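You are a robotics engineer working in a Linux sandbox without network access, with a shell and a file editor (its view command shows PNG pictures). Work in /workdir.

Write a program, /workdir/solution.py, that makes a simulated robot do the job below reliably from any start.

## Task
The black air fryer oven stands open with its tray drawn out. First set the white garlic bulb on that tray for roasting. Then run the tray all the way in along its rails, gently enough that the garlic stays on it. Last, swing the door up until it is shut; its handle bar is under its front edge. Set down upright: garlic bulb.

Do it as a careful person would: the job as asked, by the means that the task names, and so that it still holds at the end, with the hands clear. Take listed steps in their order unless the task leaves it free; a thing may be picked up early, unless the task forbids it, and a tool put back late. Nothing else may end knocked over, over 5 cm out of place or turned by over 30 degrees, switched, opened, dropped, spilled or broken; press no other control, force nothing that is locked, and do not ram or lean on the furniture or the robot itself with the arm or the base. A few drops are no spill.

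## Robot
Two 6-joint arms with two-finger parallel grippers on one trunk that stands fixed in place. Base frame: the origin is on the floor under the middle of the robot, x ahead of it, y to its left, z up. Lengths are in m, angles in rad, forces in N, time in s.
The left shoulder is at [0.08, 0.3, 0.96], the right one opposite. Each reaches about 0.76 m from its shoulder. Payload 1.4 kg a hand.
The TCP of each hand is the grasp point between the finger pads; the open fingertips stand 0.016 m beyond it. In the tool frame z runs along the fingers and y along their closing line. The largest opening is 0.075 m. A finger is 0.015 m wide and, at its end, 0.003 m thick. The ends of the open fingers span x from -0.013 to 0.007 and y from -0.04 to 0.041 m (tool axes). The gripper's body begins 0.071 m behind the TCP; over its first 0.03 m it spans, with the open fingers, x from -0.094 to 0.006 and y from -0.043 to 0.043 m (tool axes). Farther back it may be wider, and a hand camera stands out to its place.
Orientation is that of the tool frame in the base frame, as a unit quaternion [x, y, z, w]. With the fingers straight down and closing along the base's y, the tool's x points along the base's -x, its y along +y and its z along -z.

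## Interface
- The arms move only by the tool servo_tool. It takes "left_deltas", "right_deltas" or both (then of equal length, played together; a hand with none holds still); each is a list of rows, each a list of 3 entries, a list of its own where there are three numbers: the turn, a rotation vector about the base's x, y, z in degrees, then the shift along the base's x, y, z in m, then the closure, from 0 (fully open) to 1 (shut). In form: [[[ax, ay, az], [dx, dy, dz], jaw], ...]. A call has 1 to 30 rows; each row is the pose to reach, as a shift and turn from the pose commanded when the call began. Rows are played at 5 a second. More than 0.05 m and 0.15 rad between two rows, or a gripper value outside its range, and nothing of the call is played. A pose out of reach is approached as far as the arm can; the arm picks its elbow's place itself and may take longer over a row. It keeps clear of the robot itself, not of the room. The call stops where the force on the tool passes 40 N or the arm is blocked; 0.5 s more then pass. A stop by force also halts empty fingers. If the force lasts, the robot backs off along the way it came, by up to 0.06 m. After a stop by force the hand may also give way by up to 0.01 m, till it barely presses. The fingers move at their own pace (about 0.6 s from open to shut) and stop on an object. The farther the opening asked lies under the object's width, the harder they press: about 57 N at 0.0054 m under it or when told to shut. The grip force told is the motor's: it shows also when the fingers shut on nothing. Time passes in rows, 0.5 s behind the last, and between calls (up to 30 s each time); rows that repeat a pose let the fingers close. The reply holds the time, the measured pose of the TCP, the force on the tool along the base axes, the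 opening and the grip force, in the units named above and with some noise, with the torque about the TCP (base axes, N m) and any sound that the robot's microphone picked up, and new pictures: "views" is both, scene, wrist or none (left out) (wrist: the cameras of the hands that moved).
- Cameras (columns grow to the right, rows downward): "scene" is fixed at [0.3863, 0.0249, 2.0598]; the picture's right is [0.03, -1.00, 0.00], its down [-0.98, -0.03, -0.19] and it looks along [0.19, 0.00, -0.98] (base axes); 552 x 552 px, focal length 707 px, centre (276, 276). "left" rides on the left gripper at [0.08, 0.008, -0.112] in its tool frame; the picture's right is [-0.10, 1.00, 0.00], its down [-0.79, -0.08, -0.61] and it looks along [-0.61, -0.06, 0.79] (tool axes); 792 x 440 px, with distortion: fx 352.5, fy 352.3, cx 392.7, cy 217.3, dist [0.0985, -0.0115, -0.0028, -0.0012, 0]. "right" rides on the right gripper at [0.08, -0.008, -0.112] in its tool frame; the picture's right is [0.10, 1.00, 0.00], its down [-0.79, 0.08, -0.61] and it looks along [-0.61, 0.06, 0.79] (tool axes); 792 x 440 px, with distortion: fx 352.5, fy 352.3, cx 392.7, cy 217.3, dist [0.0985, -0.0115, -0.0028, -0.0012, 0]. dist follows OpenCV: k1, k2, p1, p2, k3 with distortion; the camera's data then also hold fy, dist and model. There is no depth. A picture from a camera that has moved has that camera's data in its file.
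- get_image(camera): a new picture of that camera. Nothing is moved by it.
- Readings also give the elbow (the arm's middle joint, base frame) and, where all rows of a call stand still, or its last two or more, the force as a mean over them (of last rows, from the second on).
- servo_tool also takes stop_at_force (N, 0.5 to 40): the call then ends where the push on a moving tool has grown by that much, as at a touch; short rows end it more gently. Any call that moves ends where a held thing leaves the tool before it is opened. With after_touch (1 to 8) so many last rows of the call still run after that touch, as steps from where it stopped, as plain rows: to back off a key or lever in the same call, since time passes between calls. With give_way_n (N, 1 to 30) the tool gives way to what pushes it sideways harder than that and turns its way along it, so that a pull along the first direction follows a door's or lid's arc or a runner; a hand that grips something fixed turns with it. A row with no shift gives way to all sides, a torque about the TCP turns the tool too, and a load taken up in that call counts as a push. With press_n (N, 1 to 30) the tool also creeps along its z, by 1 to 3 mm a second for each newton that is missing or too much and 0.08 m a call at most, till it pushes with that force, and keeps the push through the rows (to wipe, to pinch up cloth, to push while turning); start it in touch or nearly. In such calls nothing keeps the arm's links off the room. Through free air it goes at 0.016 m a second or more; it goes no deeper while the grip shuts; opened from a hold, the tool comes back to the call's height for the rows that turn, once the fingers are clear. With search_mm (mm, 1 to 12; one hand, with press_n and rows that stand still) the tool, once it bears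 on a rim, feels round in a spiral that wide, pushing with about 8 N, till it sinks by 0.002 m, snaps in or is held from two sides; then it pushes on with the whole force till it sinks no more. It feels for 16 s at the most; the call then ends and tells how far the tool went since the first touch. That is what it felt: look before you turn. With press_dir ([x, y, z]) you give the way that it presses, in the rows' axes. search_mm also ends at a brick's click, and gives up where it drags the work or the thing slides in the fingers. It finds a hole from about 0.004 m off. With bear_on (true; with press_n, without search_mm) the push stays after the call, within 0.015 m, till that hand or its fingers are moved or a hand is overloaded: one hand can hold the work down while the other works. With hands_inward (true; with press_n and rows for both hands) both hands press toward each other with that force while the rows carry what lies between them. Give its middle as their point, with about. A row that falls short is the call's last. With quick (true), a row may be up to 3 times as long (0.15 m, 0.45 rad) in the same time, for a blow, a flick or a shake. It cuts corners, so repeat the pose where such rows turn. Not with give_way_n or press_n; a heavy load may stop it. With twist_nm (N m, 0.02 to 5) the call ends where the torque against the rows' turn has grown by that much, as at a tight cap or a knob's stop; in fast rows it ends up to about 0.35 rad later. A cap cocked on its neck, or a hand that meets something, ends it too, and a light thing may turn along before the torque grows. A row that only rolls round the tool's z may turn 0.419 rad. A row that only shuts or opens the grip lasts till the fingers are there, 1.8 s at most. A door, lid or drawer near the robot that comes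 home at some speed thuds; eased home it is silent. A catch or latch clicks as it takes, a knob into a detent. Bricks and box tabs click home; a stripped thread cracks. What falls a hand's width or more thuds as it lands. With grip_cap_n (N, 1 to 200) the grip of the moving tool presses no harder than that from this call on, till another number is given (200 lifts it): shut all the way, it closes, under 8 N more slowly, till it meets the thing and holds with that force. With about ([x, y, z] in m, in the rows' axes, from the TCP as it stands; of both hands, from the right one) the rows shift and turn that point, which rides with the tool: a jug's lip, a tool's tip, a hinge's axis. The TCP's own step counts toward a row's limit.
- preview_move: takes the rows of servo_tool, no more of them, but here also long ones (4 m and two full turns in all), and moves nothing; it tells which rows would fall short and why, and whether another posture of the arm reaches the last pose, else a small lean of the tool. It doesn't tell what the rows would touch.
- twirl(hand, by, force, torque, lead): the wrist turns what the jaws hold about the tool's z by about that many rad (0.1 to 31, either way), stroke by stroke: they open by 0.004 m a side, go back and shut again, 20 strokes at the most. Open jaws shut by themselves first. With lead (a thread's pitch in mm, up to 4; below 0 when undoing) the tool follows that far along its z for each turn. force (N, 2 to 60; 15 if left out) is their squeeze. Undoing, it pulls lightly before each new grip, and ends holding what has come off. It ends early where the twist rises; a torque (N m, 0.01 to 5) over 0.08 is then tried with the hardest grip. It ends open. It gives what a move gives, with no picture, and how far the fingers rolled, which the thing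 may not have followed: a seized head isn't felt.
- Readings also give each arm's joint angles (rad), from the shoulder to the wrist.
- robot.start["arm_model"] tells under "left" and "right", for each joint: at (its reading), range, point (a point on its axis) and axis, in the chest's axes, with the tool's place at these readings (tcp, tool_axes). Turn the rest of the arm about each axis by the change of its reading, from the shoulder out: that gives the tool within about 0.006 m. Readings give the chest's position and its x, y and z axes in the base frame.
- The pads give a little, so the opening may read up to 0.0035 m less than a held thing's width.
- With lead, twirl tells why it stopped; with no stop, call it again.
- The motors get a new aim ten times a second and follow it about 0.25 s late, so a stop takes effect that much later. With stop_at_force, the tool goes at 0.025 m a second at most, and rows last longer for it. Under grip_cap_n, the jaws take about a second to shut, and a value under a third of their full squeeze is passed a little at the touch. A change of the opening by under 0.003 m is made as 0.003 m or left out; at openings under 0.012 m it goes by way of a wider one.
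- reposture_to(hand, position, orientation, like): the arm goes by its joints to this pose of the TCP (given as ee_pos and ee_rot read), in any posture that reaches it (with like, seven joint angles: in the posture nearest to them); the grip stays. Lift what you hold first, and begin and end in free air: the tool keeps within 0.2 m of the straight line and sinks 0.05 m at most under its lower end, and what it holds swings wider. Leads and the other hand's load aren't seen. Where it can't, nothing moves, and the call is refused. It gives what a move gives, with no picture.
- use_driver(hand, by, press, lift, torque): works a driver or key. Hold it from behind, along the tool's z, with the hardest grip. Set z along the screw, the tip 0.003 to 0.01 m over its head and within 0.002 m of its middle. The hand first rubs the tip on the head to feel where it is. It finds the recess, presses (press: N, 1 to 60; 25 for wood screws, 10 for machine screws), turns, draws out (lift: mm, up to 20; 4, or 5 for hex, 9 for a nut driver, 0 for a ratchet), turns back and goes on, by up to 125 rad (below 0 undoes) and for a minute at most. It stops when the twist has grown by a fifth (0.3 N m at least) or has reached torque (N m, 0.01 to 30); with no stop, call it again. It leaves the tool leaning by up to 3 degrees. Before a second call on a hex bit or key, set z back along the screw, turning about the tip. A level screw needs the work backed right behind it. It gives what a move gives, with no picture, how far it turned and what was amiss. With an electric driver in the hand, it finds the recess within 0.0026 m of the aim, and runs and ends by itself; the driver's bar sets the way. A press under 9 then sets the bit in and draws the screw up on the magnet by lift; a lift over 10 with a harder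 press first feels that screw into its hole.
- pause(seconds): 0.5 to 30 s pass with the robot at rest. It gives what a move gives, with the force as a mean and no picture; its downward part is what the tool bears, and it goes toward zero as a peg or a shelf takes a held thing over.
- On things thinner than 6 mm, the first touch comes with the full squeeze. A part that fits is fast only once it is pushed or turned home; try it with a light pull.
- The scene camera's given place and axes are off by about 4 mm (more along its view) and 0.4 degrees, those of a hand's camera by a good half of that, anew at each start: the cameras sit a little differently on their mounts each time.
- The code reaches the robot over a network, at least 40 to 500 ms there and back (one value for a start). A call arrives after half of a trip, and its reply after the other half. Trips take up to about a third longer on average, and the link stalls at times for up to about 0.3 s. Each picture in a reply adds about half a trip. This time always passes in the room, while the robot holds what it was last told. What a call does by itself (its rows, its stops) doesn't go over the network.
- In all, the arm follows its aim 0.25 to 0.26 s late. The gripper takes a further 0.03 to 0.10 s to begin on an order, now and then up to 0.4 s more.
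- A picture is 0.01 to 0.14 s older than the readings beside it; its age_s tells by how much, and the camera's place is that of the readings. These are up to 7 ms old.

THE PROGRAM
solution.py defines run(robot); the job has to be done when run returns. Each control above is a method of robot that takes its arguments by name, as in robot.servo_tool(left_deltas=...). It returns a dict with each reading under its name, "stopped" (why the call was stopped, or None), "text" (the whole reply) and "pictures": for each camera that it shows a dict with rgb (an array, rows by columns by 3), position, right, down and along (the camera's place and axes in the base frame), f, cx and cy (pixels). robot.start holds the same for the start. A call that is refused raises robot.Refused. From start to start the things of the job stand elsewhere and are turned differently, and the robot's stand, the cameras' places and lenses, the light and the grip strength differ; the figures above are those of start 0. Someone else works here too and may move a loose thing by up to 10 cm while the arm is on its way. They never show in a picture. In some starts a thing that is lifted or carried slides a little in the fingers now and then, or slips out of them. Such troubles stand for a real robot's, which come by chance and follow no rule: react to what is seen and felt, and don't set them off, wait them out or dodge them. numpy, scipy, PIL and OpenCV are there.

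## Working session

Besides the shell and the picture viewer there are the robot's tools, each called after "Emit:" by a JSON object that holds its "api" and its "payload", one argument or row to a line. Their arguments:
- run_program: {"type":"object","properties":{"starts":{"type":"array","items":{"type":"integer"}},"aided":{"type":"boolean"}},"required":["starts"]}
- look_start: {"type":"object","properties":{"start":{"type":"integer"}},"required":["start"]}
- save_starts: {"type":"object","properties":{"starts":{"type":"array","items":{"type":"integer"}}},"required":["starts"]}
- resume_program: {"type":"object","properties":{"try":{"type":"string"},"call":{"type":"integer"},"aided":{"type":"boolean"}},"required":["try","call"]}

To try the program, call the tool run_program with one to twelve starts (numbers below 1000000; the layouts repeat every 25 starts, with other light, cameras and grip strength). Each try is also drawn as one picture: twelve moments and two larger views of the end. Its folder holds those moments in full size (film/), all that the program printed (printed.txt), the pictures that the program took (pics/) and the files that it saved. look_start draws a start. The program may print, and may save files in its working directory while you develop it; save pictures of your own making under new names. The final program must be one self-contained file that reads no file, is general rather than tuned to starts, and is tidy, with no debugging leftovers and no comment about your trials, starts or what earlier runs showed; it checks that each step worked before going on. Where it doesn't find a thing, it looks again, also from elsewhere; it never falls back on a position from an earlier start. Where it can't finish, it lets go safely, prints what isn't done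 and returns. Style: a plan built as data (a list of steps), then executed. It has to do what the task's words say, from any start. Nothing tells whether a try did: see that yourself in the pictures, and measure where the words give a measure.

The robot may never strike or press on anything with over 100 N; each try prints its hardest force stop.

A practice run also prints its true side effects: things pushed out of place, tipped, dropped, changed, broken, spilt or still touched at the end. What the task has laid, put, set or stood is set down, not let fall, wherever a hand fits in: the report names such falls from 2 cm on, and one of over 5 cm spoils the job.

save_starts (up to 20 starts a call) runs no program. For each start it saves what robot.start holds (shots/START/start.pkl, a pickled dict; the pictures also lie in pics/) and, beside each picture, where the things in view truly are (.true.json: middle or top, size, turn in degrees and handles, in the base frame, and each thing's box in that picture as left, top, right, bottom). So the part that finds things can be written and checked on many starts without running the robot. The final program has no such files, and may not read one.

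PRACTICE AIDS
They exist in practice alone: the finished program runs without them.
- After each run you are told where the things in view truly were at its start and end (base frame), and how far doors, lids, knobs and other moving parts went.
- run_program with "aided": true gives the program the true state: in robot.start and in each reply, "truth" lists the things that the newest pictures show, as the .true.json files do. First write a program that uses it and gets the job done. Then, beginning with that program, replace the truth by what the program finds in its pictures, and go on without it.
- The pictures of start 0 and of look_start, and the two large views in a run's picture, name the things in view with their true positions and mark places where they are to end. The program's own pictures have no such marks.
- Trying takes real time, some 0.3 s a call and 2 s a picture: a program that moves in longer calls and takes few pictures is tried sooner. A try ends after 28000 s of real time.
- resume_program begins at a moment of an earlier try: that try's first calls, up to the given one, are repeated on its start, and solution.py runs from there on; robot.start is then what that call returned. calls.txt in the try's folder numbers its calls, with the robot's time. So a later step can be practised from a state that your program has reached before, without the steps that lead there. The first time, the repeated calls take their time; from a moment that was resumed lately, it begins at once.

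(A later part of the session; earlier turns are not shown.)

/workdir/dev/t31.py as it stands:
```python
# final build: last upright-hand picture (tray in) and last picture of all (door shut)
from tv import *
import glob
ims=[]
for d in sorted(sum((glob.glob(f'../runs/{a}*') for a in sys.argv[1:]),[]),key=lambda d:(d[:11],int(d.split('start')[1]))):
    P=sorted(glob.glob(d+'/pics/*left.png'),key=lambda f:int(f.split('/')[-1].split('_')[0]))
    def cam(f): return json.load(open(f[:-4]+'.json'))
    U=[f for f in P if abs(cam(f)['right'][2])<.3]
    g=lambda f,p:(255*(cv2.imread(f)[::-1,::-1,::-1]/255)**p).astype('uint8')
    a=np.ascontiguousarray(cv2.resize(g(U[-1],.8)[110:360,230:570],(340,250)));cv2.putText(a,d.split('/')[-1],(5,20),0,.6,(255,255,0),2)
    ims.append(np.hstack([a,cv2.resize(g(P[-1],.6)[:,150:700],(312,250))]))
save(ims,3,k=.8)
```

Emit:
{"api": "run_program", "payload": {
  "starts": [106,107,108,109,110,111,112,113,114,115,116,117]
}}

```text
start 106: the program ran to its end; ended at 237 s after 125 calls; force stops 0; side effects: none; picture: runs/062_start106/film.png
truly, at the start (base frame, m): garlic bulb middle [0.703, -0.177, 0.943], turned 38.0 degrees; air fryer oven tray top [0.745, 0.12, 0.993], turned -90.0 degrees; air fryer oven tray middle [0.745, 0.12, 0.993], slid to 0.17 (shut 0.0, open 0.17); air fryer oven door middle [0.642, 0.12, 0.948], turned to 81.8 degrees (shut 0.0, open 88.0); fruit tartlet middle [0.53, 0.35, 0.933]; fruit tartlet middle [0.55, 0.45, 0.933]; snack tray middle [0.585, 0.38, 0.925], turned -176.0 degrees; fruit tartlet middle [0.6, 0.38, 0.933]; fruit tartlet middle [0.63, 0.301, 0.932]; hulled strawberry middle [0.742, -0.33, 0.932], turned -180.0 degrees; fruit tartlet middle [0.63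, 0.46, 0.933]; can drawer middle [0.744, -0.16, 0.746], slid to 0.0 (shut 0.0, open 0.432)
truly, at the end (base frame, m): air fryer oven door middle [0.769, 0.12, 1.066], turned to 0.0 degrees (shut 0.0, open 88.0); fruit tartlet middle [0.53, 0.35, 0.933]; fruit tartlet middle [0.55, 0.45, 0.933]; snack tray middle [0.585, 0.38, 0.925], turned -176.0 degrees; fruit tartlet middle [0.6, 0.38, 0.933]; fruit tartlet middle [0.63, 0.3, 0.933]; fruit tartlet middle [0.63, 0.46, 0.933]; hulled strawberry middle [0.742, -0.33, 0.932], turned -180.0 degrees
truly, parts that move: air fryer oven tray slides from 0 (shut) to 170 (open) mm: 170 at the start, -0 to 170 on the way, 0 at the end; air fryer oven door turns from 0 (shut) to 88 (open) degrees: 81.8 at the start, -0 to 81.9 on the way, 0 at the end; can drawer slides from 0 (shut) to 432 (open) mm: 0 at the start, 0 to 0 on the way, 0 at the end; air fryer oven dial turns from 0 (shut) to 270 (open) degrees: 0 at the start, 0 to 0 on the way, 0 at the end; utensil top drawer slides from 0 (shut) to 432 (open) mm: 0 at the start, 0 to 0 on the way, 0 at the end
Done.

start 107: the program ran to its end; ended at 245 s after 118 calls; force stops 0; side effects: none; picture: runs/062_start107/film.png
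truly, at the start (base frame, m): garlic bulb middle [0.62, -0.114, 0.943], turned -53.0 degrees; air fryer oven tray top [0.745, 0.12, 0.993], turned -90.0 degrees; air fryer oven tray middle [0.745, 0.12, 0.993], slid to 0.17 (shut 0.0, open 0.17); air fryer oven door middle [0.642, 0.12, 0.948], turned to 81.8 degrees (shut 0.0, open 88.0); fruit tartlet middle [0.53, 0.35, 0.933]; hulled strawberry middle [0.66, -0.33, 0.932], turned -180.0 degrees; fruit tartlet middle [0.55, 0.45, 0.933]; snack tray middle [0.585, 0.38, 0.925], turned -176.0 degrees; fruit tartlet middle [0.6, 0.38, 0.933]; fruit tartlet middle [0.63, 0.301, 0.932]; fruit tartlet middle [0.63, 0.46, 0.933]; can drawer middle [0.744, -0.16, 0.746], slid to 0.0 (shut 0.0, open 0.432)
truly, at the end (base frame, m): air fryer oven door middle [0.769, 0.12, 1.066], turned to 0.0 degrees (shut 0.0, open 88.0); fruit tartlet middle [0.53, 0.35, 0.933]; snack tray middle [0.585, 0.38, 0.925], turned -176.0 degrees; fruit tartlet middle [0.55, 0.45, 0.933]; fruit tartlet middle [0.6, 0.38, 0.933]; fruit tartlet middle [0.63, 0.3, 0.933]; hulled strawberry middle [0.66, -0.33, 0.932], turned -180.0 degrees; fruit tartlet middle [0.63, 0.46, 0.933]
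truly, parts that move: air fryer oven tray slides from 0 (shut) to 170 (open) mm: 170 at the start, -0 to 170 on the way, 0.3 at the end; air fryer oven door turns from 0 (shut) to 88 (open) degrees: 81.8 at the start, -0 to 81.9 on the way, 0 at the end; can drawer slides from 0 (shut) to 432 (open) mm: 0 at the start, 0 to 0 on the way, 0 at the end; air fryer oven dial turns from 0 (shut) to 270 (open) degrees: 0 at the start, 0 to 0 on the way, 0 at the end; utensil top drawer slides from 0 (shut) to 432 (open) mm: 0 at the start, 0 to 0 on the way, 0 at the end
Done.

start 108: the program ran to its end; ended at 246 s after 129 calls; force stops 0; side effects: none; picture: runs/062_start108/film.png
truly, at the start (base frame, m): garlic bulb middle [0.654, -0.155, 0.943], turned 156.0 degrees; air fryer oven tray top [0.745, 0.17, 0.993], turned -90.0 degrees; air fryer oven tray middle [0.745, 0.17, 0.993], slid to 0.17 (shut 0.0, open 0.17); air fryer oven door middle [0.642, 0.17, 0.948], turned to 81.8 degrees (shut 0.0, open 88.0); hulled strawberry middle [0.512, -0.28, 0.932], turned -180.0 degrees; fruit tartlet middle [0.53, 0.4, 0.933]; snack tray middle [0.585, 0.43, 0.925], turned -176.0 degrees; fruit tartlet middle [0.55, 0.5, 0.933]; fruit tartlet middle [0.6, 0.43, 0.933]; fruit tartlet middle [0.63, 0.351, 0.932]; fruit tartlet middle [0.63, 0.51, 0.933]; can drawer middle [0.744, -0.11, 0.746], slid to 0.0 (shut 0.0, open 0.432)
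truly, at the end (base frame, m): air fryer oven door middle [0.769, 0.17, 1.066], turned to 0.0 degrees (shut 0.0, open 88.0); hulled strawberry middle [0.512, -0.28, 0.932], turned -180.0 degrees; fruit tartlet middle [0.53, 0.4, 0.933]; snack tray middle [0.585, 0.43, 0.925], turned -176.0 degrees; fruit tartlet middle [0.6, 0.43, 0.933]; fruit tartlet middle [0.55, 0.5, 0.933]; fruit tartlet middle [0.63, 0.35, 0.933]; fruit tartlet middle [0.63, 0.51, 0.933]
truly, parts that move: air fryer oven tray slides from 0 (shut) to 170 (open) mm: 170 at the start, -0 to 170 on the way, 0 at the end; air fryer oven door turns from 0 (shut) to 88 (open) degrees: 81.8 at the start, -0 to 81.9 on the way, 0 at the end; can drawer slides from 0 (shut) to 432 (open) mm: 0 at the start, 0 to 0 on the way, 0 at the end; air fryer oven dial turns from 0 (shut) to 270 (open) degrees: 0 at the start, 0 to 0 on the way, 0 at the end; utensil top drawer slides from 0 (shut) to 432 (open) mm: 0 at the start, 0 to 0 on the way, 0 at the end
Done.

start 109: the program ran to its end; ended at 214 s after 116 calls; force stops 0; side effects: none; picture: runs/062_start109/film.png
truly, at the start (base frame, m): garlic bulb middle [0.551, -0.259, 0.943], turned 28.0 degrees; air fryer oven tray top [0.745, 0.12, 0.993], turned -90.0 degrees; air fryer oven tray middle [0.745, 0.12, 0.993], slid to 0.17 (shut 0.0, open 0.17); air fryer oven door middle [0.642, 0.12, 0.948], turned to 81.8 degrees (shut 0.0, open 88.0); fruit tartlet middle [0.53, 0.35, 0.933]; hulled strawberry middle [0.663, -0.33, 0.932], turned -180.0 degrees; fruit tartlet middle [0.55, 0.45, 0.933]; snack tray middle [0.585, 0.38, 0.925], turned -176.0 degrees; fruit tartlet middle [0.6, 0.38, 0.933]; fruit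 tartlet middle [0.63, 0.301, 0.932]; fruit tartlet middle [0.63, 0.46, 0.933]; can drawer middle [0.744, -0.16, 0.746], slid to 0.0 (shut 0.0, open 0.432)
truly, at the end (base frame, m): air fryer oven door middle [0.769, 0.12, 1.066], turned to 0.0 degrees (shut 0.0, open 88.0); fruit tartlet middle [0.53, 0.35, 0.933]; fruit tartlet middle [0.55, 0.45, 0.933]; snack tray middle [0.585, 0.38, 0.925], turned -176.0 degrees; fruit tartlet middle [0.6, 0.38, 0.933]; fruit tartlet middle [0.63, 0.3, 0.933]; hulled strawberry middle [0.663, -0.33, 0.932], turned -180.0 degrees; fruit tartlet middle [0.63, 0.46, 0.933]
truly, parts that move: air fryer oven tray slides from 0 (shut) to 170 (open) mm: 170 at the start, -0 to 170 on the way, 0 at the end; air fryer oven door turns from 0 (shut) to 88 (open) degrees: 81.8 at the start, -0 to 81.9 on the way, 0 at the end; can drawer slides from 0 (shut) to 432 (open) mm: 0 at the start, 0 to 0 on the way, 0 at the end; air fryer oven dial turns from 0 (shut) to 270 (open) degrees: 0 at the start, 0 to 0 on the way, 0 at the end; utensil top drawer slides from 0 (shut) to 432 (open) mm: 0 at the start, 0 to 0 on the way, 0 at the end
Done.

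start 110: the program ran to its end; ended at 216 s after 122 calls; force stops 0; side effects: none; picture: runs/062_start110/film.png
truly, at the start (base frame, m): garlic bulb middle [0.649, -0.124, 0.943], turned -17.0 degrees; air fryer oven tray top [0.745, 0.17, 0.993], turned -90.0 degrees; air fryer oven tray middle [0.745, 0.17, 0.993], slid to 0.17 (shut 0.0, open 0.17); air fryer oven door middle [0.642, 0.17, 0.948], turned to 81.8 degrees (shut 0.0, open 88.0); fruit tartlet middle [0.53, 0.4, 0.933]; snack tray middle [0.585, 0.43, 0.925], turned -176.0 degrees; fruit tartlet middle [0.55, 0.5, 0.933]; hulled strawberry middle [0.718, -0.28, 0.932], turned -180.0 degrees; fruit tartlet middle [0.6, 0.43, 0.933]; fruit tartlet middle [0.63, 0.351, 0.932]; fruit tartlet middle [0.63, 0.51, 0.933]; can drawer middle [0.744, -0.11, 0.746], slid to 0.0 (shut 0.0, open 0.432)
truly, at the end (base frame, m): air fryer oven door middle [0.769, 0.17, 1.066], turned to 0.0 degrees (shut 0.0, open 88.0); fruit tartlet middle [0.53, 0.4, 0.933]; snack tray middle [0.585, 0.43, 0.925], turned -176.0 degrees; fruit tartlet middle [0.63, 0.35, 0.933]; fruit tartlet middle [0.6, 0.43, 0.933]; fruit tartlet middle [0.55, 0.5, 0.933]; fruit tartlet middle [0.63, 0.51, 0.933]; hulled strawberry middle [0.718, -0.28, 0.932], turned -180.0 degrees
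truly, parts that move: air fryer oven tray slides from 0 (shut) to 170 (open) mm: 170 at the start, -0 to 170 on the way, 0 at the end; air fryer oven door turns from 0 (shut) to 88 (open) degrees: 81.8 at the start, -0 to 81.9 on the way, 0 at the end; can drawer slides from 0 (shut) to 432 (open) mm: 0 at the start, 0 to 0 on the way, 0 at the end; air fryer oven dial turns from 0 (shut) to 270 (open) degrees: 0 at the start, 0 to 0 on the way, 0 at the end; utensil top drawer slides from 0 (shut) to 432 (open) mm: 0 at the start, 0 to 0 on the way, 0 at the end
Done.

start 111: the program ran to its end; ended at 349 s after 159 calls; force stops 0; side effects: none; picture: runs/062_start111/film.png
truly, at the start (base frame, m): garlic bulb middle [0.62, -0.141, 0.943], turned -139.0 degrees; air fryer oven tray top [0.695, 0.12, 0.993], turned -90.0 degrees; air fryer oven tray middle [0.695, 0.12, 0.993], slid to 0.17 (shut 0.0, open 0.17); air fryer oven door middle [0.592, 0.12, 0.948], turned to 81.8 degrees (shut 0.0, open 88.0); fruit tartlet middle [0.48, 0.35, 0.933]; hulled strawberry middle [0.511, -0.33, 0.932], turned -180.0 degrees; snack tray middle [0.535, 0.38, 0.925], turned -176.0 degrees; fruit tartlet middle [0.5, 0.45, 0.933]; fruit tartlet middle [0.55, 0.38, 0.933]; fruit tartlet middle [0.58, 0.301, 0.932]; fruit tartlet middle [0.58, 0.46, 0.933]; utensil top drawer middle [0.694, 0.377, 0.743], slid to 0.0 (shut 0.0, open 0.432); can drawer middle [0.694, -0.16, 0.746], slid to 0.0 (shut 0.0, open 0.432)
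truly, at the end (base frame, m): air fryer oven door middle [0.719, 0.12, 1.066], turned to 0.0 degrees (shut 0.0, open 88.0); fruit tartlet middle [0.48, 0.35, 0.933]; hulled strawberry middle [0.511, -0.33, 0.932], turned -180.0 degrees; snack tray middle [0.535, 0.38, 0.925], turned -176.0 degrees; fruit tartlet middle [0.5, 0.45, 0.933]; fruit tartlet middle [0.55, 0.38, 0.933]; fruit tartlet middle [0.58, 0.3, 0.933]; fruit tartlet middle [0.58, 0.46, 0.933]
truly, parts that move: air fryer oven tray slides from 0 (shut) to 170 (open) mm: 170 at the start, -0 to 170 on the way, 0 at the end; air fryer oven door turns from 0 (shut) to 88 (open) degrees: 81.8 at the start, -0 to 81.9 on the way, 0 at the end; utensil top drawer slides from 0 (shut) to 432 (open) mm: 0 at the start, 0 to 0 on the way, 0 at the end; can drawer slides from 0 (shut) to 432 (open) mm: 0 at the start, 0 to 0 on the way, 0 at the end; air fryer oven dial turns from 0 (shut) to 270 (open) degrees: 0 at the start, 0 to 0 on the way, 0 at the end
Trying to set the garlic upright on the tray: the garlic is not where it was.
Trying to set the garlic upright on the tray: the garlic slipped from the fingers.
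Done.

start 112: the program ran to its end; ended at 257 s after 128 calls; force stops 0; side effects: none; picture: runs/062_start112/film.png
truly, at the start (base frame, m): garlic bulb middle [0.659, -0.124, 0.943], turned 3.0 degrees; air fryer oven tray top [0.745, 0.17, 0.993], turned -90.0 degrees; air fryer oven tray middle [0.745, 0.17, 0.993], slid to 0.17 (shut 0.0, open 0.17); air fryer oven door middle [0.642, 0.17, 0.948], turned to 81.8 degrees (shut 0.0, open 88.0); hulled strawberry middle [0.567, -0.28, 0.932], turned -180.0 degrees; fruit tartlet middle [0.53, 0.4, 0.933]; snack tray middle [0.585, 0.43, 0.925], turned -176.0 degrees; fruit tartlet middle [0.55, 0.5, 0.933]; fruit tartlet middle [0.6, 0.43, 0.933]; fruit tartlet middle [0.63, 0.351, 0.932]; fruit tartlet middle [0.63, 0.51, 0.933]; can drawer middle [0.744, -0.11, 0.746], slid to 0.0 (shut 0.0, open 0.432)
truly, at the end (base frame, m): air fryer oven door middle [0.769, 0.17, 1.066], turned to 0.0 degrees (shut 0.0, open 88.0); hulled strawberry middle [0.567, -0.28, 0.932], turned -180.0 degrees; fruit tartlet middle [0.53, 0.4, 0.933]; snack tray middle [0.585, 0.43, 0.925], turned -176.0 degrees; fruit tartlet middle [0.63, 0.35, 0.933]; fruit tartlet middle [0.6, 0.43, 0.933]; fruit tartlet middle [0.55, 0.5, 0.933]; fruit tartlet middle [0.63, 0.51, 0.933]
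truly, parts that move: air fryer oven tray slides from 0 (shut) to 170 (open) mm: 170 at the start, -0 to 170 on the way, 0.4 at the end; air fryer oven door turns from 0 (shut) to 88 (open) degrees: 81.8 at the start, -0 to 81.9 on the way, 0 at the end; can drawer slides from 0 (shut) to 432 (open) mm: 0 at the start, 0 to 0 on the way, 0 at the end; air fryer oven dial turns from 0 (shut) to 270 (open) degrees: 0 at the start, 0 to 0 on the way, 0 at the end; utensil top drawer slides from 0 (shut) to 432 (open) mm: 0 at the start, 0 to 0 on the way, 0 at the end
Trying to set the garlic upright on the tray: the garlic is not where it was.
Done.

start 113: the program ran to its end; ended at 183 s after 91 calls; force stops 0; side effects: none; picture: runs/062_start113/film.png
truly, at the start (base frame, m): garlic bulb middle [0.528, -0.202, 0.943], turned 167.0 degrees; air fryer oven tray top [0.695, 0.02, 0.993], turned -90.0 degrees; air fryer oven tray middle [0.695, 0.02, 0.993], slid to 0.17 (shut 0.0, open 0.17); air fryer oven door middle [0.592, 0.02, 0.948], turned to 81.8 degrees (shut 0.0, open 88.0); fruit tartlet middle [0.48, 0.25, 0.933]; fruit tartlet middle [0.5, 0.35, 0.933]; hulled strawberry middle [0.496, -0.43, 0.932], turned -180.0 degrees; snack tray middle [0.535, 0.28, 0.925], turned -176.0 degrees; fruit tartlet middle [0.55, 0.28, 0.933]; fruit tartlet middle [0.58, 0.36, 0.933]; fruit tartlet middle [0.58, 0.201, 0.932]; can drawer middle [0.694, -0.26, 0.746], slid to 0.0 (shut 0.0, open 0.432); utensil top drawer middle [0.694, 0.277, 0.743], slid to 0.0 (shut 0.0, open 0.432)
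truly, at the end (base frame, m): air fryer oven door middle [0.719, 0.02, 1.066], turned to 0.0 degrees (shut 0.0, open 88.0); fruit tartlet middle [0.48, 0.25, 0.933]; fruit tartlet middle [0.5, 0.35, 0.933]; hulled strawberry middle [0.496, -0.43, 0.932], turned -180.0 degrees; snack tray middle [0.535, 0.28, 0.925], turned -176.0 degrees; fruit tartlet middle [0.55, 0.28, 0.933]; fruit tartlet middle [0.58, 0.2, 0.933]; fruit tartlet middle [0.58, 0.36, 0.933]
truly, parts that move: air fryer oven tray slides from 0 (shut) to 170 (open) mm: 170 at the start, -0 to 170 on the way, 0 at the end; air fryer oven door turns from 0 (shut) to 88 (open) degrees: 81.8 at the start, -0 to 81.9 on the way, 0 at the end; can drawer slides from 0 (shut) to 432 (open) mm: 0 at the start, 0 to 0 on the way, 0 at the end; utensil top drawer slides from 0 (shut) to 432 (open) mm: 0 at the start, 0 to 0 on the way, 0 at the end; air fryer oven dial turns from 0 (shut) to 270 (open) degrees: 0 at the start, 0 to 0 on the way, 0 at the end
Done.

start 114: the program ran to its end; ended at 274 s after 135 calls; force stops 0; side effects: none; picture: runs/062_start114/film.png
truly, at the start (base frame, m): garlic bulb middle [0.59, -0.261, 0.943], turned 4.0 degrees; air fryer oven tray top [0.745, 0.17, 0.993], turned -90.0 degrees; air fryer oven tray middle [0.745, 0.17, 0.993], slid to 0.17 (shut 0.0, open 0.17); air fryer oven door middle [0.642, 0.17, 0.948], turned to 81.8 degrees (shut 0.0, open 88.0); hulled strawberry middle [0.512, -0.28, 0.932], turned -180.0 degrees; fruit tartlet middle [0.53, 0.4, 0.933]; snack tray middle [0.585, 0.43, 0.925], turned -176.0 degrees; fruit tartlet middle [0.55, 0.5, 0.933]; fruit tartlet middle [0.6, 0.43, 0.933]; fruit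 tartlet middle [0.63, 0.351, 0.932]; fruit tartlet middle [0.63, 0.51, 0.933]; can drawer middle [0.744, -0.11, 0.746], slid to 0.0 (shut 0.0, open 0.432)
truly, at the end (base frame, m): air fryer oven door middle [0.769, 0.17, 1.066], turned to 0.0 degrees (shut 0.0, open 88.0); hulled strawberry middle [0.512, -0.28, 0.932], turned -180.0 degrees; fruit tartlet middle [0.53, 0.4, 0.933]; snack tray middle [0.585, 0.43, 0.925], turned -176.0 degrees; fruit tartlet middle [0.63, 0.35, 0.933]; fruit tartlet middle [0.6, 0.43, 0.933]; fruit tartlet middle [0.55, 0.5, 0.933]; fruit tartlet middle [0.63, 0.51, 0.933]
truly, parts that move: air fryer oven tray slides from 0 (shut) to 170 (open) mm: 170 at the start, -0 to 170 on the way, 0 at the end; air fryer oven door turns from 0 (shut) to 88 (open) degrees: 81.8 at the start, -0 to 81.9 on the way, 0 at the end; can drawer slides from 0 (shut) to 432 (open) mm: 0 at the start, 0 to 0 on the way, 0 at the end; air fryer oven dial turns from 0 (shut) to 270 (open) degrees: 0 at the start, 0 to 0 on the way, 0 at the end; utensil top drawer slides from 0 (shut) to 432 (open) mm: 0 at the start, 0 to 0 on the way, 0 at the end
Trying to set the garlic upright on the tray: the garlic is not where it was.
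Trying to set the garlic upright on the tray: the garlic slipped from the fingers.
Done.

start 115: the program ran to its end; ended at 249 s after 120 calls; force stops 0; side effects: none; picture: runs/062_start115/film.png
truly, at the start (base frame, m): garlic bulb middle [0.565, -0.219, 0.943], turned -179.0 degrees; air fryer oven tray top [0.745, 0.17, 0.993], turned -90.0 degrees; air fryer oven tray middle [0.745, 0.17, 0.993], slid to 0.17 (shut 0.0, open 0.17); air fryer oven door middle [0.642, 0.17, 0.948], turned to 81.8 degrees (shut 0.0, open 88.0); hulled strawberry middle [0.625, -0.331, 0.932], turned -180.0 degrees; fruit tartlet middle [0.53, 0.4, 0.933]; snack tray middle [0.585, 0.43, 0.925], turned -176.0 degrees; fruit tartlet middle [0.6, 0.43, 0.933]; fruit tartlet middle [0.63, 0.351, 0.932]; can drawer middle [0.744, -0.11, 0.746], slid to 0.0 (shut 0.0, open 0.432)
truly, at the end (base frame, m): air fryer oven door middle [0.769, 0.17, 1.066], turned to 0.0 degrees (shut 0.0, open 88.0); fruit tartlet middle [0.53, 0.4, 0.933]; snack tray middle [0.585, 0.43, 0.925], turned -176.0 degrees; hulled strawberry middle [0.625, -0.331, 0.932], turned -180.0 degrees; fruit tartlet middle [0.63, 0.35, 0.933]; fruit tartlet middle [0.6, 0.43, 0.933]
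truly, parts that move: air fryer oven tray slides from 0 (shut) to 170 (open) mm: 170 at the start, -0 to 170 on the way, 0 at the end; air fryer oven door turns from 0 (shut) to 88 (open) degrees: 81.8 at the start, -0 to 81.9 on the way, 0 at the end; can drawer slides from 0 (shut) to 432 (open) mm: 0 at the start, 0 to 0 on the way, 0 at the end; air fryer oven dial turns from 0 (shut) to 270 (open) degrees: 0 at the start, 0 to 0 on the way, 0 at the end; utensil top drawer slides from 0 (shut) to 432 (open) mm: 0 at the start, 0 to 0 on the way, 0 at the end
Done.

start 116: the program ran to its end; ended at 301 s after 156 calls; force stops 0; side effects: none; picture: runs/062_start116/film.png
truly, at the start (base frame, m): garlic bulb middle [0.631, -0.217, 0.943], turned -24.0 degrees; air fryer oven tray top [0.695, 0.12, 0.993], turned -90.0 degrees; air fryer oven tray middle [0.695, 0.12, 0.993], slid to 0.17 (shut 0.0, open 0.17); air fryer oven door middle [0.592, 0.12, 0.948], turned to 81.8 degrees (shut 0.0, open 88.0); fruit tartlet middle [0.48, 0.35, 0.933]; hulled strawberry middle [0.487, -0.33, 0.932], turned -180.0 degrees; snack tray middle [0.535, 0.38, 0.925], turned -176.0 degrees; fruit tartlet middle [0.5, 0.45, 0.933]; fruit tartlet middle [0.55, 0.38, 0.933]; fruit tartlet middle [0.58, 0.301, 0.932]; fruit tartlet middle [0.58, 0.46, 0.933]; utensil top drawer middle [0.694, 0.377, 0.743], slid to 0.0 (shut 0.0, open 0.432); can drawer middle [0.694, -0.16, 0.746], slid to 0.0 (shut 0.0, open 0.432)
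truly, at the end (base frame, m): air fryer oven door middle [0.719, 0.12, 1.066], turned to 0.0 degrees (shut 0.0, open 88.0); fruit tartlet middle [0.48, 0.35, 0.933]; hulled strawberry middle [0.487, -0.33, 0.932], turned -180.0 degrees; snack tray middle [0.535, 0.38, 0.925], turned -176.0 degrees; fruit tartlet middle [0.5, 0.45, 0.933]; fruit tartlet middle [0.55, 0.38, 0.933]; fruit tartlet middle [0.58, 0.3, 0.933]; fruit tartlet middle [0.58, 0.46, 0.933]
truly, parts that move: air fryer oven tray slides from 0 (shut) to 170 (open) mm: 170 at the start, -0 to 170 on the way, 0.9 at the end; air fryer oven door turns from 0 (shut) to 88 (open) degrees: 81.8 at the start, -0 to 81.9 on the way, 0 at the end; utensil top drawer slides from 0 (shut) to 432 (open) mm: 0 at the start, 0 to 0 on the way, 0 at the end; can drawer slides from 0 (shut) to 432 (open) mm: 0 at the start, 0 to 0 on the way, 0 at the end; air fryer oven dial turns from 0 (shut) to 270 (open) degrees: 0 at the start, 0 to 0 on the way, 0 at the end
Trying to set the garlic upright on the tray: the garlic slipped from the fingers.
Trying to set the garlic upright on the tray: the garlic is not where it was.
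Done.

start 117: the program ran to its end; ended at 270 s after 147 calls; force stops 0; side effects: none; picture: runs/062_start117/film.png
truly, at the start (base frame, m): garlic bulb middle [0.626, -0.231, 0.943], turned 22.0 degrees; air fryer oven tray top [0.745, 0.12, 0.993], turned -90.0 degrees; air fryer oven tray middle [0.745, 0.12, 0.993], slid to 0.17 (shut 0.0, open 0.17); air fryer oven door middle [0.642, 0.12, 0.948], turned to 81.8 degrees (shut 0.0, open 88.0); fruit tartlet middle [0.53, 0.35, 0.933]; fruit tartlet middle [0.55, 0.45, 0.933]; snack tray middle [0.585, 0.38, 0.925], turned -176.0 degrees; fruit tartlet middle [0.6, 0.38, 0.933]; fruit tartlet middle [0.63, 0.301, 0.932]; hulled strawberry middle [0.737, -0.33, 0.932], turned -180.0 degrees; fruit tartlet middle [0.63, 0.46, 0.933]; can drawer middle [0.744, -0.16, 0.746], slid to 0.0 (shut 0.0, open 0.432)
truly, at the end (base frame, m): air fryer oven tray middle [0.915, 0.12, 0.993], slid to 0.0 (shut 0.0, open 0.17); air fryer oven door middle [0.769, 0.12, 1.066], turned to 0.0 degrees (shut 0.0, open 88.0); fruit tartlet middle [0.53, 0.35, 0.933]; fruit tartlet middle [0.55, 0.45, 0.933]; snack tray middle [0.585, 0.38, 0.925], turned -176.0 degrees; fruit tartlet middle [0.6, 0.38, 0.933]; fruit tartlet middle [0.63, 0.3, 0.933]; fruit tartlet middle [0.63, 0.46, 0.933]; hulled strawberry middle [0.737, -0.33, 0.932], turned -180.0 degrees
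truly, parts that move: air fryer oven tray slides from 0 (shut) to 170 (open) mm: 170 at the start, -0 to 170 on the way, 0 at the end; air fryer oven door turns from 0 (shut) to 88 (open) degrees: 81.8 at the start, -0 to 81.9 on the way, 0 at the end; can drawer slides from 0 (shut) to 432 (open) mm: 0 at the start, 0 to 0 on the way, 0 at the end; air fryer oven dial turns from 0 (shut) to 270 (open) degrees: 0 at the start, 0 to 0 on the way, 0 at the end; utensil top drawer slides from 0 (shut) to 432 (open) mm: 0 at the start, 0 to 0 on the way, 0 at the end
Trying to set the garlic upright on the tray: the garlic slipped from the fingers.
Done.
```

```bash
cd /workdir/dev; python3 t31.py 062; md5sum ../solution.py final_v2.py
```

```text
678634bf06d984150c528e376faacf65  ../solution.py
678634bf06d984150c528e376faacf65  final_v2.py
```

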